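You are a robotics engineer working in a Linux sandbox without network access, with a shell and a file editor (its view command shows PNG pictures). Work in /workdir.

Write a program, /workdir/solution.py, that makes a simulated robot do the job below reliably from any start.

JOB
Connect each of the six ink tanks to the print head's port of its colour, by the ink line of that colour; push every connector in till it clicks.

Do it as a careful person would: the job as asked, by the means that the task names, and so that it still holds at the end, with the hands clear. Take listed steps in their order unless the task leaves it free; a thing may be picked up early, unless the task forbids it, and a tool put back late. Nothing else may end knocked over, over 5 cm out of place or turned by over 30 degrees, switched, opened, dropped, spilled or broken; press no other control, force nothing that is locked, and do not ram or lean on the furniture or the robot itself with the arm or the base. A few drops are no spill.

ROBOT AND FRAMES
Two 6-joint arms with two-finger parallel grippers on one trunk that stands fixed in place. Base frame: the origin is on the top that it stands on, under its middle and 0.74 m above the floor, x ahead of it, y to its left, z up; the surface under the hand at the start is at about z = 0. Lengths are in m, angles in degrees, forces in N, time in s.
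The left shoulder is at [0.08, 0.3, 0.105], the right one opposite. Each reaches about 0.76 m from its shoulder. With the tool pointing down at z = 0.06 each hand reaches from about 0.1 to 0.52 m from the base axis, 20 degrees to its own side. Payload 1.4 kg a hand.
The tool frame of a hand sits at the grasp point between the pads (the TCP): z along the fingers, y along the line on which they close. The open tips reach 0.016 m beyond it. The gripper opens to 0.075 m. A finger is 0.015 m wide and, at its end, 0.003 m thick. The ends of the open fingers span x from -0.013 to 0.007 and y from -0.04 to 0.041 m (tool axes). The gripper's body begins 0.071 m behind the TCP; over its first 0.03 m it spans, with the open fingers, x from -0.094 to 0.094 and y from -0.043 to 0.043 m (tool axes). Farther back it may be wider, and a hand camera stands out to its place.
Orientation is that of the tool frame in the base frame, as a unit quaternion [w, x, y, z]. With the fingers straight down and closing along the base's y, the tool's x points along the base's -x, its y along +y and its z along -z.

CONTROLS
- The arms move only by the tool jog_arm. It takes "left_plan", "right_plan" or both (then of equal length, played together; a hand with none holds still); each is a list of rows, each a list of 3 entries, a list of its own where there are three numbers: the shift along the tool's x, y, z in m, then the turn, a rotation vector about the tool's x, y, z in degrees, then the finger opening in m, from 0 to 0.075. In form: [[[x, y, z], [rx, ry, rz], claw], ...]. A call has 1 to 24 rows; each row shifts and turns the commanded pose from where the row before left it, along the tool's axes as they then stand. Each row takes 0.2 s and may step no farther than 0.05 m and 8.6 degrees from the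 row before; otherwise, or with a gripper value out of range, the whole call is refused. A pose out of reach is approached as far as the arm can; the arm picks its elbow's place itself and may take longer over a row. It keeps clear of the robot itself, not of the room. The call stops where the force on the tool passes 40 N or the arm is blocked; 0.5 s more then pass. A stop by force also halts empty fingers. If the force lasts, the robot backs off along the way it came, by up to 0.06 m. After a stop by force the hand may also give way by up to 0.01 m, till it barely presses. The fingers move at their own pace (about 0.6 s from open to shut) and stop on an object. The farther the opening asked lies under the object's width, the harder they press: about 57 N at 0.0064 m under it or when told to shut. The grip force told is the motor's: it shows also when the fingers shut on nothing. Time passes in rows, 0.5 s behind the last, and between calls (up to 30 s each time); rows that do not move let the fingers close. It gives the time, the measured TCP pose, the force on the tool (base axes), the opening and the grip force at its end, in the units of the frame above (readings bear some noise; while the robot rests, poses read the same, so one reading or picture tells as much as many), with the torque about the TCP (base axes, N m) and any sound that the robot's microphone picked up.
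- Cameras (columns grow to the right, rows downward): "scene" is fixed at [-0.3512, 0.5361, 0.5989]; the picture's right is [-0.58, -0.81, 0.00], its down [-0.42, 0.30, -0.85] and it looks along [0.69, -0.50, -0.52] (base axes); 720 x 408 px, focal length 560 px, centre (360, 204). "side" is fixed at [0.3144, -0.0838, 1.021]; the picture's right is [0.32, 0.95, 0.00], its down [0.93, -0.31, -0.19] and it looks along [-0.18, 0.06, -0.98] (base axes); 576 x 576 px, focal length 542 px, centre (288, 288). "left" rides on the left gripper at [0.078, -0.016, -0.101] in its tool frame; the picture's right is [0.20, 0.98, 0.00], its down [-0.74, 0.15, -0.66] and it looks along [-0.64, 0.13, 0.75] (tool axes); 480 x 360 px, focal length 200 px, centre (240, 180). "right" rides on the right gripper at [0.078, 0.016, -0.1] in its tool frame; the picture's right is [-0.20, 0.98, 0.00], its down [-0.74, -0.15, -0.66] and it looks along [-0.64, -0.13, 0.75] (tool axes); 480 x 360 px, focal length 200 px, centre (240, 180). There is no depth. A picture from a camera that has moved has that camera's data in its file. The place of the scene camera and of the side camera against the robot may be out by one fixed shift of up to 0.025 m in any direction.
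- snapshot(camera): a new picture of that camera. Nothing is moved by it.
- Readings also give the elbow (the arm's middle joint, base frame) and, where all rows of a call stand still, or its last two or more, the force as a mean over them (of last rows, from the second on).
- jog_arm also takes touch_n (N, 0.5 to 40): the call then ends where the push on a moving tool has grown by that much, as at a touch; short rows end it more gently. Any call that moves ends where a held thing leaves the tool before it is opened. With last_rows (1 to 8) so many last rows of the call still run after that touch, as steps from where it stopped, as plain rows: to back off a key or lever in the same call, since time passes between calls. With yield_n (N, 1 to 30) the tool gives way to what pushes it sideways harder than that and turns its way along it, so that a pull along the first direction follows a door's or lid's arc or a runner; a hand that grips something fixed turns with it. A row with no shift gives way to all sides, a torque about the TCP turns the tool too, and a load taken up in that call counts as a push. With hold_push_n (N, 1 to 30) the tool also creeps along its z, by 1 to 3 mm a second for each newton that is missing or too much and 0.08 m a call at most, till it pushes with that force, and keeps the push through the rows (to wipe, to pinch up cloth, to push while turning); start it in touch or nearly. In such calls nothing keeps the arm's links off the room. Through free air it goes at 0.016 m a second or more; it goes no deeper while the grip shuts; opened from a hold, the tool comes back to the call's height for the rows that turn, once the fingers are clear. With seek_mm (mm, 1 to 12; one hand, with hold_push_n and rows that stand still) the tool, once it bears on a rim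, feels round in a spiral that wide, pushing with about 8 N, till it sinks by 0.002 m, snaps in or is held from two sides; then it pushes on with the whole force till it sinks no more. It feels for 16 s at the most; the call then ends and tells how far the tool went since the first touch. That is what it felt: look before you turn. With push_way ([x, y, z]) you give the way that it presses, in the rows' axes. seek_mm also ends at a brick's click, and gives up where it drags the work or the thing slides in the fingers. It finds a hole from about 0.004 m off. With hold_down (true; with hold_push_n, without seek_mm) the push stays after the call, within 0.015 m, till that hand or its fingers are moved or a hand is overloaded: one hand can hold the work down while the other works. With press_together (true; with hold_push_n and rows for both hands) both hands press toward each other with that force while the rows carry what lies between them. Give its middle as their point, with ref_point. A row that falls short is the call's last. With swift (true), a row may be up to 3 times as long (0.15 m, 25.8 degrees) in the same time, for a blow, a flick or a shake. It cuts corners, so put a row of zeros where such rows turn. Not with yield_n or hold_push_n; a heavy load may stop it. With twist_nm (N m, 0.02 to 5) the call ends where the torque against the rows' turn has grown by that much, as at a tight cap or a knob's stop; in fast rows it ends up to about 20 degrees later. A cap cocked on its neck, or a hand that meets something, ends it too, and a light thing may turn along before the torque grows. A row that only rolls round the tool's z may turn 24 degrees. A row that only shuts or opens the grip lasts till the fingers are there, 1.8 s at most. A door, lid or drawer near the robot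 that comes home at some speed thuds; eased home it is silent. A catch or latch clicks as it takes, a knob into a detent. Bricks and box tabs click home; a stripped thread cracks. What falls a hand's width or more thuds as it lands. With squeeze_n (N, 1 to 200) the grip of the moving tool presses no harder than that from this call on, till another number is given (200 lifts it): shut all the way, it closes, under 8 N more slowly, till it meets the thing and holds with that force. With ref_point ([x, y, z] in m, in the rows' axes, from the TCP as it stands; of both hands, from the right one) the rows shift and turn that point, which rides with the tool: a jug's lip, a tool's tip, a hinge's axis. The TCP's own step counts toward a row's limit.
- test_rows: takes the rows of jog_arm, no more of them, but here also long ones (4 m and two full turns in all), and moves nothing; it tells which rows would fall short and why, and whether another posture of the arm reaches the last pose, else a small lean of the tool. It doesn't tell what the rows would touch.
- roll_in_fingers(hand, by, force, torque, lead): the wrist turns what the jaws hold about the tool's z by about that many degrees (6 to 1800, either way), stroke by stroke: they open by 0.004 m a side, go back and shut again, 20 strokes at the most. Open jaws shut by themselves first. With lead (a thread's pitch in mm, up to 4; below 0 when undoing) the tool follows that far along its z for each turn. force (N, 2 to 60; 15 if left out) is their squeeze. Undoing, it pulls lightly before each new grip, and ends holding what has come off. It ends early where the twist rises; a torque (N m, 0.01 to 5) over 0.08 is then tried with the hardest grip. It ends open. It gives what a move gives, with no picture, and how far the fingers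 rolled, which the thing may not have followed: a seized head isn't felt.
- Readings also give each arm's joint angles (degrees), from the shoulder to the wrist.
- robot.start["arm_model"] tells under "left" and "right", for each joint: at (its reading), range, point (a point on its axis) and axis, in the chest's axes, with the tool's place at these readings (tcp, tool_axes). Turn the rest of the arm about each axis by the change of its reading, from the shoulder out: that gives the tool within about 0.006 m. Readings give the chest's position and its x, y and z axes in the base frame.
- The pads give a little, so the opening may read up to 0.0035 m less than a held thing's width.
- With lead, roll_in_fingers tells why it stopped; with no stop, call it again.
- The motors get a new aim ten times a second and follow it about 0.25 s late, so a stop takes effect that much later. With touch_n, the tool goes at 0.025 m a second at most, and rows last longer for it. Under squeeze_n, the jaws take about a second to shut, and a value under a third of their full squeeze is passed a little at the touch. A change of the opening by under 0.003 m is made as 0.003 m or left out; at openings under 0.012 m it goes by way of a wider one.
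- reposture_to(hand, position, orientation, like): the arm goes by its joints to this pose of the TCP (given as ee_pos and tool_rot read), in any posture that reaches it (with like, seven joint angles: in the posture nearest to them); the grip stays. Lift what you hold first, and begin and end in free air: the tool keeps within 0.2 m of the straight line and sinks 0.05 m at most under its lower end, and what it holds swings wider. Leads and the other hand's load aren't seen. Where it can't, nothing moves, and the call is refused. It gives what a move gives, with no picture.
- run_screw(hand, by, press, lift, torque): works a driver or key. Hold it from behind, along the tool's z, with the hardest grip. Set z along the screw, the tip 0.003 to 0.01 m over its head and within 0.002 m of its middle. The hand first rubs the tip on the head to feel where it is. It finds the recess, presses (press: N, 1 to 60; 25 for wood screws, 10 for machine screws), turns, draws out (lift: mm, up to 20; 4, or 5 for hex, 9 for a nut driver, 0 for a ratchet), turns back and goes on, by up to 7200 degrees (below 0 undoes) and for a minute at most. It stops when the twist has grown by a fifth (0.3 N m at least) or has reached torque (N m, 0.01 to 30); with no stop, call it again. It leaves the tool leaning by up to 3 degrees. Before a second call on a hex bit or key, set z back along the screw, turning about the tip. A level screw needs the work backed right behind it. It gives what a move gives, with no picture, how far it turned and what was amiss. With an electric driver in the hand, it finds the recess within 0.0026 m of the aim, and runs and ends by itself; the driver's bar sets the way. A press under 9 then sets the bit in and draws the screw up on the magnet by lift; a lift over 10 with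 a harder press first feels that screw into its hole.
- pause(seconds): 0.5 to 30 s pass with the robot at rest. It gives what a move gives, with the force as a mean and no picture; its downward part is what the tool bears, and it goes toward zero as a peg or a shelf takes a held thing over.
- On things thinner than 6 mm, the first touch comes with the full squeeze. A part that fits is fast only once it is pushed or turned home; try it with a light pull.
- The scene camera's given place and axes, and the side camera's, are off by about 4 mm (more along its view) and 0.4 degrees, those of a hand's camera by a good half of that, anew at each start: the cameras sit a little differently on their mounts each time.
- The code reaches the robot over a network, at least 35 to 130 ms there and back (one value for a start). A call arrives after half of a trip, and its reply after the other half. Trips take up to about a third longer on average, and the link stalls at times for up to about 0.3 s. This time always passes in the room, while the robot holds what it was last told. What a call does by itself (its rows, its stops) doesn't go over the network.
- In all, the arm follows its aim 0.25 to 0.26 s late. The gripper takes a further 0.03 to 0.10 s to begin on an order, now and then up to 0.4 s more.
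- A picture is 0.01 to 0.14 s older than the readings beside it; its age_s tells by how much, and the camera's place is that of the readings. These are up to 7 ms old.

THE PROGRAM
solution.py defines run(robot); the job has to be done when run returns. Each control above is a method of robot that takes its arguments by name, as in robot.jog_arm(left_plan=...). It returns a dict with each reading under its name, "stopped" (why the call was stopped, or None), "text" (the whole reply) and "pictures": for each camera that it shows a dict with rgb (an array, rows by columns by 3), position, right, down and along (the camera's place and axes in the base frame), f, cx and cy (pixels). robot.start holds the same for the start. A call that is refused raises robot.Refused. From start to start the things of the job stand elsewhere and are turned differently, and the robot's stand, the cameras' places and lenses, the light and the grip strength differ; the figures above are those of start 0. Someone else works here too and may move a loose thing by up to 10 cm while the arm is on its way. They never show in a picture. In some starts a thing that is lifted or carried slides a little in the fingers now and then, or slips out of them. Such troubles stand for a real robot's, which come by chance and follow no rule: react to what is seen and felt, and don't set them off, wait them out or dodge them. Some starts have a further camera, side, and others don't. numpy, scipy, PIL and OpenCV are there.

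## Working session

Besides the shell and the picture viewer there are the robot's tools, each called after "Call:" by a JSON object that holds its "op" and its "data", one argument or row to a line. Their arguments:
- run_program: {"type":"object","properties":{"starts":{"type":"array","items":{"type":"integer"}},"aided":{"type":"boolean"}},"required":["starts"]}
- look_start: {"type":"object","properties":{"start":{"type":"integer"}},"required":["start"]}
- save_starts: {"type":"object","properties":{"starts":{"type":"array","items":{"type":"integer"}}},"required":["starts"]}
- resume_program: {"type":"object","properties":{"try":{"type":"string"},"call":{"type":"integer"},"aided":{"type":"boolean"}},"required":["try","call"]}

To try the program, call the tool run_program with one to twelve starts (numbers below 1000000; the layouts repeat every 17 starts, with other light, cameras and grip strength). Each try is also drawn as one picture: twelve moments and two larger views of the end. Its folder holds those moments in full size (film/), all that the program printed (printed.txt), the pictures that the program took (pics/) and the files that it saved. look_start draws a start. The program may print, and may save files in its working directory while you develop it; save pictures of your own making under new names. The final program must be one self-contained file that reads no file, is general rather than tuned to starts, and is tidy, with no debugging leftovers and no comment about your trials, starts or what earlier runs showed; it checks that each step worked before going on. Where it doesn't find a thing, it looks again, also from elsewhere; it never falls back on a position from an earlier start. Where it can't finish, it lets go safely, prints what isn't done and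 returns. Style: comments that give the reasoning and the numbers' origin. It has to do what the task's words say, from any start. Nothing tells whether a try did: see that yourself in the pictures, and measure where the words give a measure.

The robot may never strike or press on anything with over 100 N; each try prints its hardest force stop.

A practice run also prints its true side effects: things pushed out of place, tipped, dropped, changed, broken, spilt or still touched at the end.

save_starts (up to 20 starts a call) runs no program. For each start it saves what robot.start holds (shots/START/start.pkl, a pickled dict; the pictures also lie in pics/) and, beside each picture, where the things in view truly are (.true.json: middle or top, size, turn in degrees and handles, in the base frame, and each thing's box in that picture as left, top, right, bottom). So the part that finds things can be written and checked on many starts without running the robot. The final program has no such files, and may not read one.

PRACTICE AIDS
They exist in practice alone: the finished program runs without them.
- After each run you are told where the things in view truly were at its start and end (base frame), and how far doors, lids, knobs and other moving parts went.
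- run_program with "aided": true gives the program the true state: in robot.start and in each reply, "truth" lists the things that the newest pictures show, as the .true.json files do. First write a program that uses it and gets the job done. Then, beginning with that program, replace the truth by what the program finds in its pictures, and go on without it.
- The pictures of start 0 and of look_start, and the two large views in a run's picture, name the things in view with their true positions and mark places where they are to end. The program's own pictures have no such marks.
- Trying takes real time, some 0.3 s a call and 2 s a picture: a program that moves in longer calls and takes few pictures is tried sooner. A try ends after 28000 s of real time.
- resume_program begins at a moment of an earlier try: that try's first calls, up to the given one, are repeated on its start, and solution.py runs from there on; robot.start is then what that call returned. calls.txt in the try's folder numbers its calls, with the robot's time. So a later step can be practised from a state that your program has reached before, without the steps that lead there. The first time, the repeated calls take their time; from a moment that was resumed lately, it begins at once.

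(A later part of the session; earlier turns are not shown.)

```bash
cd /workdir && ls -la . src && wc -l src/*
```

```text
.:
total 3412
drwxr-xr-x  8 agent agent    4096 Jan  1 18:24 .
drwxr-xr-x 22 root  root     4096 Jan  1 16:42 ..
-rw-r--r--  1 agent agent 1062389 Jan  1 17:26 cal0.pkl
-rw-r--r--  1 agent agent     579 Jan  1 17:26 cal0.py
-rw-r--r--  1 agent agent    2713 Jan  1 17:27 cal1.py
-rw-r--r--  1 agent agent 1012540 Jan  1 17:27 cal12.pkl
-rw-r--r--  1 agent agent 1158656 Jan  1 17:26 cal5.pkl
-rw-r--r--  1 agent agent     917 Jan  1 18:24 dev.py
-rw-r--r--  1 agent agent      22 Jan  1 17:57 dev.txt
-rw-r--r--  1 agent agent    2290 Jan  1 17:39 dev2.py
-rw-r--r--  1 agent agent    2399 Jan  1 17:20 devlib.py
-rw-r--r--  1 agent agent    1196 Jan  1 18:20 devload.py
-rw-r--r--  1 agent agent    1125 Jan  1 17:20 e1.py
-rw-r--r--  1 agent agent    1106 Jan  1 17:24 e2.py
-rw-r--r--  1 agent agent    2380 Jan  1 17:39 e3.py
-rw-r--r--  1 agent agent    2298 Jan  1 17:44 e4.py
-rw-r--r--  1 agent agent    4572 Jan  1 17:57 e5.py
-rw-r--r--  1 agent agent     202 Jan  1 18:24 e6.py
-rw-r--r--  1 agent agent    1091 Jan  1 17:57 fake.py
-rw-r--r--  1 agent agent     351 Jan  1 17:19 g.py
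-rw-r--r--  1 agent agent    1290 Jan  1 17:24 k.py
-rw-r--r--  1 agent agent    1523 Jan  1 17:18 kin.py
-rwxr-xr-x  1 agent agent     115 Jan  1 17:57 mk.sh
-rw-r--r--  1 agent agent     702 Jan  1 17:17 mont.py
-rw-r--r--  1 agent agent    1791 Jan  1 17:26 pd0.py
drwxr-xr-x  2 agent agent    4096 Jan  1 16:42 pics
drwxr-xr-x 27 agent agent    4096 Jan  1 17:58 runs
-rw-r--r--  1 agent agent     454 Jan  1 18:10 sh.py
drwxr-xr-x 19 agent agent    4096 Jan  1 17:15 shots
-rw-r--r--  1 agent agent     438 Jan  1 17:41 showlog.py
-rw-r--r--  1 agent agent   68827 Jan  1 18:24 solution.py
drwxr-xr-x  2 agent agent    4096 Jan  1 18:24 src
drwxr-xr-x  3 agent agent    4096 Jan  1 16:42 start0
-rw-r--r--  1 agent agent    1059 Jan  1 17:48 t1.py
-rw-r--r--  1 agent agent    1451 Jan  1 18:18 t10.py
-rw-r--r--  1 agent agent     348 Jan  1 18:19 t11.py
-rw-r--r--  1 agent agent    1477 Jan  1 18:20 t12.py
-rw-r--r--  1 agent agent    1037 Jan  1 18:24 t13.py
-rw-r--r--  1 agent agent     557 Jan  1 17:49 t2.py
-rw-r--r--  1 agent agent    1041 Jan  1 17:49 t3.py
-rw-r--r--  1 agent agent     293 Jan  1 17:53 t4.py
-rw-r--r--  1 agent agent     879 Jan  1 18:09 t5.py
-rw-r--r--  1 agent agent    1212 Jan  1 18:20 t6.py
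-rw-r--r--  1 agent agent    1098 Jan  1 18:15 t7.py
-rw-r--r--  1 agent agent     977 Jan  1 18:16 t8.py
-rw-r--r--  1 agent agent    2932 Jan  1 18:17 t9.py
drwxr-xr-x  2 agent agent    4096 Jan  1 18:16 viz

src:
total 96
drwxr-xr-x 2 agent agent  4096 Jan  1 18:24 .
drwxr-xr-x 8 agent agent  4096 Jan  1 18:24 ..
-rw-r--r-- 1 agent agent    75 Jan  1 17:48 00_head.py
-rw-r--r-- 1 agent agent  5528 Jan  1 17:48 10_kin.py
-rw-r--r-- 1 agent agent  9237 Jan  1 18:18 20_calib.py
-rw-r--r-- 1 agent agent  8349 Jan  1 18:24 30_ports.py
-rw-r--r-- 1 agent agent 11596 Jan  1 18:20 40_connectors.py
-rw-r--r-- 1 agent agent  8820 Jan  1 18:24 50_motion.py
-rw-r--r-- 1 agent agent  6497 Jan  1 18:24 60_plan.py
-rw-r--r-- 1 agent agent  5859 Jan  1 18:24 65_plug.py
-rw-r--r-- 1 agent agent 11747 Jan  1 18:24 70_job.py
    3 src/00_head.py
  129 src/10_kin.py
  200 src/20_calib.py
  172 src/30_ports.py
  226 src/40_connectors.py
  175 src/50_motion.py
  112 src/60_plan.py
  110 src/65_plug.py
  231 src/70_job.py
 1358 total
```

```bash
cd /workdir && cat src/00_head.py src/10_kin.py src/20_calib.py
```

```text
import cv2
import numpy as np
from scipy.spatial.transform import Rotation
# --------------------------------------------------------------------------- geometry

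UP = np.array([0.0, 0.0, 1.0])
SIDE = {"left": 1, "right": -1}


def unit(v):
    return v / np.linalg.norm(v, axis=-1, keepdims=True)


def wrap(angle):
    return (angle + np.pi) % (2 * np.pi) - np.pi


def level(angle):
    """The horizontal unit vector(s) at this heading."""
    return np.stack([np.cos(angle), np.sin(angle), np.zeros_like(angle)], -1)


def heading_of(v):
    return np.arctan2(v[..., 1], v[..., 0])


def about(axis, angle):
    """Rotation matrices about the coordinate axis 0, 1 or 2."""
    c, s = np.cos(angle), np.sin(angle)
    m = np.zeros(np.shape(angle) + (3, 3))
    i, j = (axis + 1) % 3, (axis + 2) % 3
    m[..., axis, axis] = 1
    m[..., i, i], m[..., i, j], m[..., j, i], m[..., j, j] = c, -s, s, c
    return m


def turn(rotvec):
    return cv2.Rodrigues(np.asarray(rotvec, float))[0]


def rotvec_of(matrix):
    return Rotation.from_matrix(matrix).as_rotvec()


def tool_rot(yaw, tilt):
    """Fingers down, then swung forward by tilt toward the heading yaw; the camera trails."""
    yaw, tilt = np.broadcast_arrays(yaw, tilt)
    return about(2, yaw) @ about(1, np.pi - tilt)


def yaw_tilt(rot):
    return heading_of(rot[:, 1]) - np.pi / 2, np.arctan2(-rot[2, 0], -rot[2, 2])


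class Chain:
    """One arm in closed form, with its sizes taken from the robot's own arm model.

    Joints (rad): base yaw, shoulder, elbow, wrist pitch, wrist yaw, roll. All methods
    take any number of poses at once.
    """

    def __init__(self, model, chest):
        point = np.array(model["point"]) + chest
        at = np.radians(model["at"])
        limits = np.radians(model["range"])
        axes = np.array(model["tool_axes"]).T
        self.base = np.r_[point[0, :2], 0.0]
        self.shoulder = np.array([np.hypot(*(point[1] - point[0])[:2]), 0.0, point[1, 2]])
        fore = point[4] - point[3]
        self.upper, self.fore = np.linalg.norm(point[3] - point[1]), np.linalg.norm(fore)
        self.crook = at[1] + at[3] - np.arctan2(np.hypot(*fore[:2]), fore[2])
        wrist = point[6] + axes[:, 2] * ((point[5] - point[6]) @ axes[:, 2])
        self.palm = np.linalg.norm(wrist - point[4])
        self.tcp = axes.T @ (np.array(model["tcp"]) + chest - wrist)
        limits[4 + 1] -= np.pi / 2  # the wrist yaw reads 90 degrees when straight
        limits[0] = np.abs(limits[0]).min() * np.array([-1, 1])
        self.low, self.high = limits[[0, 1, 3, 4, 5, 6]].T

    def links(self, q):
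        """Points on the six joint axes, those axes, and the tool's position and rotation."""
        q = np.moveaxis(np.asarray(q), -1, 0)
        base = about(2, q[0])
        forearm = base @ about(1, q[1] + q[2] - self.crook)
        palm = base @ about(1, q[1] + q[2] + q[3])
        rot = palm @ about(0, q[4]) @ about(2, q[5])
        shoulder = self.base + base @ self.shoulder
        elbow = shoulder + self.upper * (base @ about(1, q[1]))[..., 2]
        pitch = elbow + self.fore * forearm[..., 2]
        wrist = pitch + self.palm * palm[..., 2]
        points = np.stack([self.base + 0 * wrist, shoulder, elbow, pitch, wrist, wrist], -2)
        axes = np.stack([base[..., 2]] + [base[..., 1]] * 3 + [palm[..., 0], rot[..., 2]], -2)
        return points, axes, wrist + rot @ self.tcp, rot

    def pose(self, q):
        return self.links(q)[2:]

    def joints(self, pos, rot):
        """The joint angles for a tool pose; out of reach the elbow comes out of its range."""
        wrist = pos - rot @ self.tcp - self.base
        yaw = heading_of(wrist)
        local = about(2, -yaw) @ rot
        total = np.arctan2(local[..., 0, 2], local[..., 2, 2]) % (2 * np.pi)
        wrist_yaw = -np.arcsin(np.clip(local[..., 1, 2], -1, 1))
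        roll = np.arctan2(local[..., 1, 0], local[..., 1, 1])
        out = np.hypot(wrist[..., 0], wrist[..., 1]) - self.shoulder[0] - self.palm * np.sin(total)
        up = wrist[..., 2] - self.shoulder[2] - self.palm * np.cos(total)
        cos = (out**2 + up**2 - self.upper**2 - self.fore**2) / (2 * self.upper * self.fore)
        bend = np.where(cos < 1, np.arccos(np.clip(cos, -1, 1)), -1.0)
        shoulder = np.arctan2(out, up) - np.arctan2(
            self.fore * np.sin(bend), self.upper + self.fore * np.cos(bend))
        elbow = bend + self.crook
        return np.stack([yaw, shoulder, elbow, total - shoulder - elbow, wrist_yaw, roll], -1)

    def slack(self, q):
        """How far the tightest joint is from its stop; a nearly straight elbow counts too."""
        to_stop = np.minimum(q - self.low, self.high - q).min(-1)
        return np.minimum(to_stop, q[..., 2] - self.crook - np.radians(20))

    def jacobian(self, q, point):
        """6 x 6: the motion and the turn of a point on the tool for each joint."""
        points, axes, _, _ = self.links(q)
        return np.vstack([np.cross(axes, point - points).T, axes.T])

    def weight_torques(self, q):
        """Gravity's torque on each joint, from rough link masses; only its pattern matters."""
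        points, axes, pos, rot = self.links(q)
        centres = np.stack([(points[1] + points[2]) / 2, (points[2] + points[3]) / 2, points[4],
                            points[4], pos + rot @ [-0.04, 0, -0.08]])
        weights = -9.81 * np.outer([1.2, 0.9, 0.4, 0.4, 0.6], UP)
        moments = np.cross(centres[None] - points[:, None], weights[None])
        carried = np.triu(np.ones((6, 5)), -1)
        return np.einsum("jkd,jd,jk->j", moments, axes, carried)
# --------------------------------------------------------------------------- self-calibration

PORT_PITCH = 0.046   # centre to centre, on both boxes; measured in pictures
PORT_Z = 0.040       # height of the ports over the table
NEAREST_FRONT = 0.41  # x of the boxes' fronts, to be safe until they are measured
RING_OUT, RING_IN = 0.0140, 0.0080  # radii of the coloured ring round a port

# What the motors' readings miss, joint by joint, as mean and spread in degrees: a fixed offset,
# and the give per N m of load. The last row is the camera's seat on its mount (mm, degrees).
ERROR_MEAN = np.array([[0.0] * 6, [0.06, 0.06, 0.06, 0.25, 0.25, 0.25], [0.0] * 6])
ERROR_SPREAD = np.array([[2.0] * 6, [0.01, 0.05, 0.1, 0.3, 0.4, 0.4], [3.0, 3.0, 3.0, 0.3, 0.3, 0.3]])
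ERROR_UNIT = np.array([[np.pi / 180] * 6] * 2 + [[0.001] * 3 + [np.pi / 180] * 3])
PLAY = np.radians([0.15, 0.1, 0.1, 0.2, 0.3, 0.5])  # what differs from one picture to the next


def camera_axes(picture):
    axes = np.array([picture["right"], picture["down"], picture["along"]]).T
    return Rotation.from_matrix(axes).as_matrix()


def read_pose(reply, hand):
    w, x, y, z = reply[hand + "_tool_rot"]
    return np.array(reply[hand + "_ee_pos"]), Rotation.from_quat([x, y, z, w]).as_matrix()


class Arm:
    """An arm's chain, its camera's mount and the estimate of its reading errors."""

    def __init__(self, start, hand):
        self.hand = hand
        self.chain = Chain(start["arm_model"][hand], np.array(start["chest position"]))
        pos, rot = read_pose(start, hand)
        picture = start["pictures"][hand]
        self.mount_pos = rot.T @ (np.array(picture["position"]) - pos)
        self.mount_rot = rot.T @ camera_axes(picture)
        self.errors = ERROR_MEAN * ERROR_UNIT

    def error_terms(self, q):
        return np.array([np.ones(6), self.chain.weight_torques(q)])

    def joint_error(self, q):
        return (self.error_terms(q) * self.errors[:2]).sum(0)

    def true_joints(self, read_q):
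        return read_q + self.joint_error(read_q)

    def read_joints(self, true_q):
        """What the motors must read for the arm to truly stand at these angles."""
        return true_q - self.joint_error(true_q - self.joint_error(true_q))

    def camera_in_tool(self):
        return self.mount_pos + self.errors[2, :3], turn(self.errors[2, 3:]) @ self.mount_rot


class Shot:
    """A hand camera's picture with the best estimate of where it was taken from."""

    def __init__(self, arm, picture, opening):
        self.arm, self.opening = arm, opening
        self.rgb = np.ascontiguousarray(picture["rgb"], dtype=np.uint8)
        self.f = picture["f"]
        self.centre = np.array([picture["cx"], picture["cy"]]) - 0.5
        rot = camera_axes(picture) @ arm.mount_rot.T
        self.q = arm.chain.joints(np.array(picture["position"]) - rot @ arm.mount_pos, rot)
        self.terms = arm.error_terms(self.q)
        self.rings = []  # (box, slot, pixel, 2 x 2 weight)
        self.place()

    def place(self, play=0.0):
        self.true_q = self.q + (self.terms * self.arm.errors[:2]).sum(0) + play
        self.tool_pos, self.tool_rot = self.arm.chain.pose(self.true_q)
        pos, rot = self.arm.camera_in_tool()
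        self.pos, self.rot = self.tool_pos + self.tool_rot @ pos, self.tool_rot @ rot

    def from_tool(self, points):
        return self.tool_pos + points @ self.tool_rot.T

    def depth(self, points):
        return (points - self.pos) @ self.rot[:, 2]

    def project(self, points):
        local = (points - self.pos) @ self.rot
        return self.centre + self.f * local[..., :2] / np.maximum(local[..., 2:], 1e-3)

    def rays(self, pixels):
        xy = (np.asarray(pixels, float) - self.centre) / self.f
        return np.concatenate([xy, np.ones_like(xy[..., :1])], -1) @ self.rot.T

    def on_plane(self, pixels, point, normal):
        rays = self.rays(pixels)
        return self.pos + rays * (((point - self.pos) @ normal) / (rays @ normal))[..., None]

    def inside(self, pixels, border=0):
        height, width = self.rgb.shape[:2]
        return ((pixels >= border) & (pixels <= [width - 1 - border, height - 1 - border])).all(-1)

    def slope(self, point):
        """2 x 3: how a point's pixel moves with the point."""
        x, y, z = (point - self.pos) @ self.rot
        return self.f / z * np.array([[1, 0, -x / z], [0, 1, -y / z]]) @ self.rot.T

    def camera_slope(self, point):
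        """2 x 6: how a point's pixel moves with a shift and a turn of the camera."""
        slope = self.slope(point)
        return np.hstack([-slope, np.cross(slope, point - self.pos)])


def sample(image, pixels, outside=0.0):
    """Bilinear values of an image at any array of pixels."""
    grid = np.clip(pixels, -9, 9999).astype(np.float32).reshape(-1, pixels.shape[-2], 2)
    values = cv2.remap(image, grid, None, cv2.INTER_LINEAR, borderValue=(outside,) * 4)
    return values.reshape(pixels.shape[:-1] + image.shape[2:])


class Rig:
    """Both arms' errors and the two rows of ports, fitted to every picture that shows ports.

    Box 0 is the one on the robot's left, box 1 the one on its right; slots count from the
    left. A box is (x, y, yaw) of the middle of its row of ports.
    """

    def __init__(self, start):
        self.arms = {hand: Arm(start, hand) for hand in SIDE}
        self.boxes = None
        self.colours = None  # [box][slot]
        self.shots = []

    def port(self, box, slot):
        x, y, yaw = self.boxes[box]
        return np.array([x, y, PORT_Z]) + (2.5 - slot) * PORT_PITCH * level(yaw + np.pi / 2)

    def inward(self, box):
        return level(self.boxes[box, 2])

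    def before_fronts(self, points):
        """How far points lie on the robot's side of the boxes' fronts."""
        if self.boxes is None:
            return NEAREST_FRONT - points[..., 0]
        gaps = [(np.r_[self.boxes[box, :2], 0.0] - points) @ self.inward(box) for box in (0, 1)]
        return np.where(points[..., 1] > self.boxes[:, 1].mean(), *gaps)

    def ring_rows(self, shot):
        """Weighted pixel errors of a picture's rings, and their slopes by joints and unknowns."""
        first = 18 * (shot.arm.hand == "right")
        joints = shot.arm.chain.jacobian(shot.true_q, shot.pos)
        mount = np.kron(np.eye(2), shot.tool_rot)
        errors, by_joint, by_unknown = [], [], []
        for box, slot, pixel, weight in shot.rings:
            port = self.port(box, slot)
            by_camera = weight @ shot.camera_slope(port)
            row = np.zeros((2, 42))
            row[:, first:first + 12] = np.hstack([by_camera @ joints * term for term in shot.terms])
            row[:, first + 12:first + 18] = by_camera @ mount
            swing = -(2.5 - slot) * PORT_PITCH * self.inward(box)
            row[:, 36 + 3 * box:39 + 3 * box] = weight @ shot.slope(port) @ np.c_[np.eye(3)[:, :2], swing]
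            errors.append(weight @ (pixel - shot.project(port)))
            by_joint.append(by_camera @ joints)
            by_unknown.append(row)
        return np.concatenate(errors), np.vstack(by_joint), np.vstack(by_unknown)

    @staticmethod
    def own_play(errors, by_joint, play=PLAY):
        """A picture's own joint play, and a weight for each row that mutes stray rings."""
        weight = np.ones(len(errors))
        for _ in range(4):
            rows = by_joint * weight[:, None]
            found = np.linalg.solve(rows.T @ rows + np.diag(play**-2.0), rows.T @ (errors * weight))
            left = ((errors - by_joint @ found).reshape(-1, 2) ** 2).sum(1)
            weight = np.repeat((1 + left / 6) ** -0.5, 2)
        return found, weight

    def settle(self, shot, play=PLAY):
        """Place one picture by the model and its own rings."""
        shot.place()
        if shot.rings:
            shot.place(self.own_play(*self.ring_rows(shot)[:2], play)[0])

    def solve(self, rounds=2):
        """Gauss-Newton over all pictures, each one's own play taken out."""
        arms = list(self.arms.values())
        mean, spread = np.tile((ERROR_MEAN * ERROR_UNIT).ravel(), 2), np.tile((ERROR_SPREAD * ERROR_UNIT).ravel(), 2)
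        for _ in range(rounds):
            now = np.concatenate([arm.errors.ravel() for arm in arms])
            normal = np.diag(np.r_[spread**-2.0, np.ones(6)])
            pull = np.r_[(mean - now) / spread**2, np.zeros(6)]
            for shot in self.shots:
                shot.place()
                if shot.rings:
                    errors, by_joint, rows = self.ring_rows(shot)
                    weight = self.own_play(errors, by_joint)[1]
                    errors, by_joint, rows = errors * weight, by_joint * weight[:, None], rows * weight[:, None]
                    information = np.linalg.inv(np.eye(len(errors)) + (by_joint * PLAY**2) @ by_joint.T)
                    normal += rows.T @ information @ rows
                    pull += rows.T @ information @ errors
            step = np.linalg.solve(normal, pull)
            for arm, change in zip(arms, step[:36].reshape(2, 3, 6)):
                arm.errors = arm.errors + change
            self.boxes = self.boxes + step[36:].reshape(2, 3)
        for shot in self.shots:
            self.settle(shot)
```

```bash
cd /workdir && cat src/30_ports.py src/40_connectors.py
```

```text
# --------------------------------------------------------------------------- seeing the ports

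# Hue of each ink's colour in degrees, after white balance; black has none.
HUES = {"cyan": 201, "magenta": 331, "yellow": 49, "orange": 20, "green": 136}
COLOURS = list(HUES) + ["black"]


def hue_and_saturation(rgb):
    hsv = cv2.cvtColor(np.asarray(rgb, np.float32).reshape(-1, 1, 3), cv2.COLOR_RGB2HSV)
    return hsv[:, 0, 0].reshape(np.shape(rgb)[:-1]), hsv[:, 0, 1].reshape(np.shape(rgb)[:-1])


def colour_name(rgb):
    """The ink colour of a value that is given as a fraction of the white beside it."""
    hue, _ = hue_and_saturation(rgb)
    if np.ptp(rgb) < 0.17:
        return "black"
    return min(HUES, key=lambda name: abs((hue - HUES[name] + 180) % 360 - 180))


def bullseyes(shot):
    """Whole port marks in a picture, wherever they are: (pixel, mean width in pixels, colour).

    In the smallest of the three channels every ink colour is dark, so each mark is a dark
    ring round a light disc round a dark dot.
    """
    big = cv2.resize(shot.rgb, None, fx=2, fy=2, interpolation=cv2.INTER_CUBIC)
    grey = big.min(2).astype(np.float32)
    white = cv2.blur(cv2.dilate(grey, np.ones((41, 41), np.uint8)), (21, 21))
    found = []
    for fraction in (0.55, 0.45, 0.68):
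        dark = (grey < fraction * white).astype(np.uint8)
        outlines, tree = cv2.findContours(dark, cv2.RETR_TREE, cv2.CHAIN_APPROX_NONE)
        for outer, (_, _, child, _) in zip(outlines, tree[0] if outlines else []):
            if child < 0 or tree[0][child][2] < 0 or len(outer) < 40 or len(outlines[child]) < 16:
                continue
            middle, size, angle = cv2.fitEllipse(outer)
            inner_middle, inner_size, _ = cv2.fitEllipse(outlines[child])
            if (abs(-cv2.contourArea(outer, True) / (np.pi / 4 * np.prod(size)) - 1) > 0.03
                    or not 0.45 < np.sqrt(np.prod(inner_size) / np.prod(size)) < 0.72
                    or np.hypot(*np.subtract(middle, inner_middle)) > 0.08 * min(size)):
                continue
            pixel = (np.array(inner_middle) - 0.5) / 2
            if any(np.hypot(*(pixel - other[0])) < 4 for other in found):
                continue
            circle = level(np.arange(24) * np.pi / 12)[:, :2] * size / 2 @ about(2, np.radians(angle))[:2, :2].T
            ring, face = (np.median(sample(big, (middle + k * circle)[None])[0], 0) for k in (0.8, 1.2))
            found.append((pixel, np.sqrt(np.prod(size)) / 2, colour_name(ring / np.maximum(face, 1))))
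    return found


def find_boxes(rig, shots):
    """First places and colour order of the twelve ports; False unless all were seen."""
    marks = [(shot, *mark) for shot in shots for mark in bullseyes(shot)]
    if len(marks) < 24:
        return False
    # A mark's apparent area tells its depth, since the fronts face the robot.
    fronts = []
    for shot, pixel, width, _ in marks:
        ray = shot.rays(pixel)
        fronts.append(shot.pos[0] + ray[0] * shot.f * 2 * RING_OUT * np.sqrt(abs(ray[0])) / width)
    front = np.median(fronts)
    across = np.array([1.0, 0.0, 0.0])
    spots = np.array([shot.on_plane(pixel, front * across, across) for shot, pixel, _, _ in marks])
    # The unfitted cameras scatter a port by up to about 0.03 m; ports of one colour are much
    # farther apart. So each colour gives two heaps, one on each box.
    heaps = {}
    for colour in COLOURS:
        left = [i for i, mark in enumerate(marks) if mark[3] == colour and abs(spots[i, 2] - PORT_Z) < 0.06]
        pair = []
        while left and len(pair) < 2:
            y = spots[left, 1]
            middle = y[np.argmax((np.abs(y[:, None] - y) < 0.025).sum(1))]
            pair.append([i for i in left if abs(spots[i, 1] - middle) < 0.045])
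            left = [i for i in left if abs(spots[i, 1] - middle) > 0.08]
        if len(pair) < 2:
            return False
        for box, heap in enumerate(sorted(pair, key=lambda heap: -np.median(spots[heap, 1]))):
            heaps[box, colour] = heap
    # Each picture's own shift is taken out before the heaps are put in order.
    place = {key: np.median(spots[heap, 1]) for key, heap in heaps.items()}
    for _ in range(5):
        shift = {}
        for key, heap in heaps.items():
            for i in heap:
                shift.setdefault(id(marks[i][0]), []).append(spots[i, 1] - place[key])
        place = {key: np.median([spots[i, 1] - np.median(shift[id(marks[i][0])]) for i in heap])
                 for key, heap in heaps.items()}
    order = [sorted(COLOURS, key=lambda colour: -place[box, colour]) for box in (0, 1)]
    rows = np.array([[place[box, colour] for colour in order[box]] for box in (0, 1)])
    if np.abs(np.diff(rows) + PORT_PITCH).max() > 0.4 * PORT_PITCH:
        return False
    rig.colours = order
    rig.boxes = np.array([[front, row.mean(), 0.0] for row in rows])
    for shot in shots:
        shot.rings = []
    for (box, colour), heap in heaps.items():
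        for i in heap:
            marks[i][0].rings.append((box, order[box].index(colour), marks[i][1], np.eye(2) / 0.7))
    rig.shots = list(shots)
    rig.solve(8)
    for shot in shots:
        measure_rings(rig, shot)
    rig.solve(3)
    return True


def steepest(profiles, radii, near, sign):
    """For each radial profile, the radius and height of its best step within 3 mm of near."""
    step = sign * (profiles[:, 8:] - profiles[:, :-8])
    middle = radii[4:-4]
    step = np.where(np.abs(middle - near) < 0.003, np.maximum(step, 0), 0)
    weight = np.maximum(step - 0.6 * step.max(1, keepdims=True), 0)
    return (weight * middle).sum(1) / (weight.sum(1) + 1e-9), step.max(1)


def ring_offset(shot, grey, middle, axes):
    """Where a ring lies in its face against this guess, from whatever part of its two edges shows.

    Returns the offset and its information matrix, or None.
    """
    spokes = level(np.arange(48) * np.pi / 24)[:, :2]
    radii = np.arange(0.003, 0.0181, 0.00025)
    pixels = shot.project(middle + (spokes @ axes)[:, None] * radii[:, None])
    profiles = sample(grey, pixels)
    seen = shot.inside(pixels).all(1)
    if seen.sum() < 16:
        return None
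    white = np.percentile(profiles[seen, -4], 80)
    ring = profiles[:, np.searchsorted(radii, (RING_IN + RING_OUT) / 2)]
    rows, misses = [], []
    for near, sign in ((RING_OUT, 1), (RING_IN, -1)):
        radius, height = steepest(profiles, radii, near, sign)
        good = seen & (height > 0.25 * white) & (ring < 0.6 * white)
        rows.append(spokes[good])
        misses.append(radius[good] - near)
    rows, misses = np.vstack(rows), np.concatenate(misses)
    if len(rows) < 30:
        return None
    grid = np.mgrid[-8:9, -8:9].reshape(2, -1).T * 0.0003
    offset = grid[np.argmax((np.abs(grid @ rows.T - misses) < 0.0005).sum(1))]
    for _ in range(3):
        fits = np.abs(rows @ offset - misses) < 0.0006
        if fits.sum() < 30:
            return None
        offset = np.linalg.lstsq(rows[fits], misses[fits], rcond=None)[0]
    return offset, rows[fits].T @ rows[fits] / 48


def measure_rings(rig, shot, play=PLAY):
    """Measure the rings that a picture shows, hidden in part or not, and place it by them."""
    grey = shot.rgb.min(2).astype(np.float32)
    shift = np.zeros(2)
    for _ in range(2):
        shot.rings = []
        for box in (0, 1):
            axes = np.array([level(rig.boxes[box, 2] + np.pi / 2), UP])
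            for slot in range(6):
                port = rig.port(box, slot)
                facing = unit(port - shot.pos) @ rig.inward(box)
                depth = shot.depth(port)
                if depth < 0.04 or facing < 0.35 or depth > 0.45 * facing or not shot.inside(shot.project(port)):
                    continue
                found = ring_offset(shot, grey, port, axes)
                if found is not None:
                    offset, information = found
                    to_face = np.linalg.inv(shot.slope(port) @ axes.T)
                    scale = shot.f / depth
                    # A whole ring is good to about 0.2 pixels.
                    weight = np.linalg.cholesky(information + 1e-6 * np.eye(2)).T @ to_face * scale * facing / 0.2
                    shot.rings.append((box, slot, shot.project(port + offset @ axes), weight))
        rig.settle(shot, play)
# --------------------------------------------------------------------------- seeing the connectors

# A connector is about round. Its parts from the hose to the tip, each as pairs of (place along
# the axis from the body's middle, radius) in mm; measured in close pictures.
INK, WHITE = 1, 2
PARTS = [(INK, [(-33, 2.0), (-24, 2.0)]), (WHITE, [(-24, 3.0), (-15, 3.4)]),
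         (INK, [(-15, 5.0), (-12, 7.6), (13, 7.6), (15, 5.8)]), (WHITE, [(15, 3.4), (25, 3.4), (28.5, 1.8)])]
TIP, SPIGOT = 0.0285, 0.0135  # from the body's middle to the tip; the part that goes into a port
LYING_Z = 0.0075              # height of a lying connector's axis
CIRCLE = level(np.arange(16) * np.pi / 8)
RIMS = [np.concatenate([CIRCLE * radius + UP * along for along, radius in part]) / 1000 for _, part in PARTS]


def outline(shot, middle, axis, part):
    """The pixels of one part's rims; their hull is what the picture shows of it."""
    across = unit(np.cross(axis, UP + [1e-3, 0, 0]))
    return shot.project(middle + RIMS[part] @ np.array([across, np.cross(axis, across), axis]))


def ramp(values, low, high):
    return np.clip((values - low) / (high - low), 0, 1)


class TableView:
    """A picture sorted into ink colours and white, judged against the grey of the table."""

    def __init__(self, rig, shot):
        self.shot = shot
        height, width = shot.rgb.shape[:2]
        rays = shot.rays(np.stack(np.meshgrid(np.arange(width), np.arange(height)), -1))
        self.depth = (shot.pos[2] - LYING_Z) / np.maximum(-rays[..., 2], 1e-3)
        self.spots = shot.pos + rays * self.depth[..., None]
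        self.clear = self.beside_fingers()
        self.on_table = (self.clear & (rig.before_fronts(self.spots) > 0) & (self.spots[..., 0] > 0)
                         & (np.abs(self.spots[..., 1]) < 0.7) & (self.depth < 0.5))
        bare = self.on_table & (rig.before_fronts(self.spots) > 0.05)
        grey = np.median(shot.rgb[bare if bare.sum() > 2000 else self.clear], 0)
        relative = (shot.rgb / np.maximum(grey, 1)).astype(np.float32)
        self.hue, self.saturation = hue_and_saturation(relative)
        # The hand's soft shadow is divided out, by the bare table's brightness round each pixel.
        light = relative.mean(2)
        plain = ((self.saturation < 0.15) & (np.abs(light - 0.92) < 0.28) & self.clear).astype(np.float32)
        shade = (cv2.blur(light * plain, (41, 41)) + 0.02) / (cv2.blur(plain, (41, 41)) + 0.02)
        self.relative = relative / shade[..., None]
        self.white = ramp(self.relative.min(2), 1.0, 1.4)

    def beside_fingers(self):
        """Pixels that the hand's own fingers and body leave free."""
        shot = self.shot
        free = np.ones(shot.rgb.shape[:2], np.uint8)
        for side in (1, -1):
            corners = (FINGER_CORNERS + [0, shot.opening / 2, 0]) * [1, side, 1]
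            cv2.fillConvexPoly(free, cv2.convexHull(shot.project(shot.from_tool(corners)).astype(np.int32)), 0)
        free[int(0.68 * len(free)):] = 0
        return cv2.erode(free, np.ones((5, 5), np.uint8)) > 0

    def ink(self, colour):
        """From 0 to 1: how much each pixel shows this ink's colour."""
        brightest = self.relative.max(2)
        if colour == "black":
            return ramp(brightest, 0.9, 0.55) * ramp(brightest * self.saturation, 0.3, 0.18)
        off = np.abs((self.hue - HUES[colour] + 180) % 360 - 180)
        tolerance = 14 if colour in ("orange", "yellow") else 30
        full = 0.5 if colour == "green" else 0.65
        return ramp(self.saturation, 0.12, full) * ramp(off, tolerance + 4, tolerance - 4) * ramp(brightest, 0.25, 0.45)


FINGER_CORNERS = np.array([[0.007, 0, 0.016], [-0.013, 0, 0.016], [0.007, 0.003, 0.016], [0.004, 0.012, -0.02],
                           [0.004, 0.036, -0.06], [0.004, 0, -0.06], [-0.09, 0, -0.06], [-0.09, 0.036, -0.06]])


class Matcher:
    """Scores connector poses against evidence for ink and for white in a window of a picture."""

    def __init__(self, shot, evidence, middle):
        self.shot = shot
        reach = 0.05 * shot.f / max(shot.depth(middle), 0.05)
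        self.zoom = np.clip(90 / reach, 1, 4)
        self.corner = shot.project(middle) - reach
        size = int(2 * reach * self.zoom)
        grid = np.stack(np.meshgrid(np.arange(size), np.arange(size)), -1) / self.zoom + self.corner
        self.evidence = [sample(layer.astype(np.float32), grid) for layer in evidence]

    def draw(self, middle, axis):
        labels = np.zeros(self.evidence[0].shape, np.uint8)
        eye = (self.shot.pos - middle) @ axis * 1000
        for i in np.argsort([-np.abs(np.clip(eye, part[0][0], part[-1][0]) - eye) for _, part in PARTS]):
            pixels = (outline(self.shot, middle, axis, i) - self.corner) * self.zoom
            hull = cv2.convexHull(np.round(np.clip(pixels, -2000, 2000) * 16).astype(np.int32))
            cv2.fillConvexPoly(labels, hull, PARTS[i][0], cv2.LINE_8, 4)
        return labels

    def sums(self, middle, axis):
        """For ink and for white: the evidence inside the drawn connector, and the area, in pixels."""
        labels = self.draw(middle, axis)
        masks = [labels == label for label in (INK, WHITE)]
        return np.array([[layer[mask].sum(), mask.sum()] for layer, mask in zip(self.evidence, masks)]) / self.zoom**2

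    def score(self, middle, axis):
        return self.sums(middle, axis)[:, 0].sum()


def climb(score, start, steps, halvings=3):
    """Pattern search: the values near start with the highest score."""
    best, top, steps = np.array(start, float), score(np.array(start, float)), np.array(steps, float)
    for _ in range(halvings + 1):
        for _ in range(8):
            before = top
            for move in np.vstack([steps, -steps]):
                tried = score(best + move)
                if tried > top:
                    best, top = best + move, tried
            if top == before:
                break
        steps = steps / 2
    return best, top


class Sighting:
    """A lying connector as one picture shows it."""

    def __init__(self, shot, colour, middle, heading, fit, lead):
        self.shot, self.colour, self.middle, self.heading = shot, colour, middle, heading
        self.fit = fit    # share of the drawn ink and white that the picture bears out
        self.lead = lead  # by how much it fits better than the other way round


def fit_lying(view, colour, ink, spot, heading=None):
    """The best-fitting lying connector near a spot, at about the given heading or at any."""
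    shot = view.shot
    matcher = Matcher(shot, [(ink - 0.5) * view.clear, (view.white - 0.35) * view.clear], spot)

    def score(values):
        return matcher.score(np.r_[values[:2], LYING_Z], level(values[2]))

    def refine(xy, heading):
        along, across = level(heading)[:2], level(heading + np.pi / 2)[:2]
        return climb(score, np.r_[xy, heading], [[*0.004 * along, 0], [*0.002 * across, 0], [0, 0, 0.16]])

    if heading is None:
        heading = max(np.arange(12) * np.pi / 6, key=lambda angle: score(np.r_[spot[:2], angle]))
        best, top = refine(spot[:2], heading)
        turned, turned_top = refine(best[:2] - 0.004 * level(best[2])[:2], best[2] + np.pi)
        if turned_top > top:
            best, top, turned_top = turned, turned_top, top
    else:
        best, top = refine(spot[:2], heading)
        turned_top = top
    middle = np.r_[best[:2], LYING_Z]
    (ink_sum, ink_area), (white_sum, white_area) = matcher.sums(middle, level(best[2]))
    fit = np.array([ink_sum / max(ink_area, 1) + 0.5, white_sum / max(white_area, 1) + 0.35])
    return Sighting(shot, colour, middle, wrap(best[2]), fit, (top - turned_top) / max(ink_area, 1))


def sightings(view, colours=COLOURS):
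    """Every lying connector of these colours in a picture."""
    found = []
    for colour in colours:
        ink = view.ink(colour)
        solid = ((ink > 0.5) & view.clear).astype(np.uint8)
        # Only a connector's body is as thick as this; a hose has under a third of its radius.
        radius = (cv2.distanceTransform(solid, cv2.DIST_L2, 5) - 0.5) * view.depth / view.shot.f
        count, blobs = cv2.connectedComponents(((radius > 0.0045) & view.on_table).astype(np.uint8))
        for blob in range(1, count):
            inside = blobs == blob
            spots = view.spots[inside]
            if radius[inside].max() < 0.013 and np.ptp(spots, axis=0).max() < 0.08:
                found.append(fit_lying(view, colour, ink, spots.mean(0)))
    return found


COLLAR, BODY = 1, 2


def rim_points(pixels, count):
    """Evenly spaced points round the hull of some pixels, with their outward normals."""
    hull = cv2.convexHull(pixels.astype(np.float32))[:, 0]
    hull = np.vstack([hull, hull[:1]])
    way = np.r_[0, np.cumsum(np.linalg.norm(np.diff(hull, axis=0), axis=1))]
    places = np.linspace(0, way[-1], count, endpoint=False)
    points = np.stack([np.interp(places, way, hull[:, i]) for i in (0, 1)], -1)
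    along = unit(np.roll(points, -1, 0) - np.roll(points, 1, 0))
    return points, np.stack([along[:, 1], -along[:, 0]], -1)


def fit_held(shot, middle, axis, spread):
    """Refine a held connector's middle and axis (tool axes) by the edges of its collar and body.

    The camera sees it nearly from behind, often in deep shade, so this goes by contrasts and
    not by levels. spread says how far it may be off: sideways, up, along (m) and in pitch (rad).
    Also returns the collar's contrast, which is near 0 where there is none.
    """
    zoom = 3
    corner = np.round(shot.project(shot.from_tool(middle))).astype(int) - 45
    patch = cv2.getRectSubPix(shot.rgb, (91, 91), tuple(corner + 45.0)).astype(np.float32)
    patch = np.maximum(cv2.resize(patch, None, fx=zoom, fy=zoom, interpolation=cv2.INTER_CUBIC), 0) + 12
    layers = np.dstack([np.sqrt(patch.min(2) / 100), np.ptp(patch, axis=2) / patch.max(2)]).astype(np.float32)
    side = np.array([0.0, 1.0, 0.0])
    up = np.cross(axis, side)

    def pose(values):
        return middle + values[:3] @ [side, up, axis], axis * np.cos(values[3]) + up * np.sin(values[3])

    def steps(values, part, count, shifts):
        at, way = pose(values)
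        points, normals = rim_points(outline(shot, shot.from_tool(at), shot.tool_rot @ way, part), count)
        points = points + shifts[:, None] - corner + 0.5
        return sample(layers, (points + normals) * zoom - 0.5) - sample(layers, (points - normals) * zoom - 0.5)

    def contrasts(values, shifts=np.zeros((1, 2))):
        collar = np.tanh(-steps(values, COLLAR, 24, shifts)[..., 0] / 0.35).clip(0)
        body = steps(values, BODY, 64, shifts)
        return collar.mean(1), np.tanh(np.maximum(body[..., 0], -body[..., 1]) / 0.35).clip(0).mean(1)

    def belief(values):
        return -0.012 * ((values / spread) ** 2).sum(-1)

    grid = np.mgrid[-14:15, -14:15].reshape(2, -1).T * 0.0005
    trials = np.c_[grid, np.zeros((len(grid), 2))]
    shifts = shot.project(shot.from_tool(middle - 0.018 * axis + grid @ [side, up]))
    first = trials[np.argmax(sum(contrasts(np.zeros(4), shifts - shifts[len(grid) // 2])) + belief(trials))]
    # Each search step leaves the collar where it is in the picture, or moves it straight.
    toward = unit(middle - 0.018 * axis - shot.arm.camera_in_tool()[0]) @ np.array([side, up, axis]).T
    moves = [[0.0006, 0, 0, 0], [0, 0.0006, 0, 0], [*0.003 * toward, 0], [0, 0.018 * 0.04, 0, 0.04]]
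    best, _ = climb(lambda values: sum(contrasts(values))[0] + belief(values), first, moves)
    return *pose(best), contrasts(best)[0][0]
```

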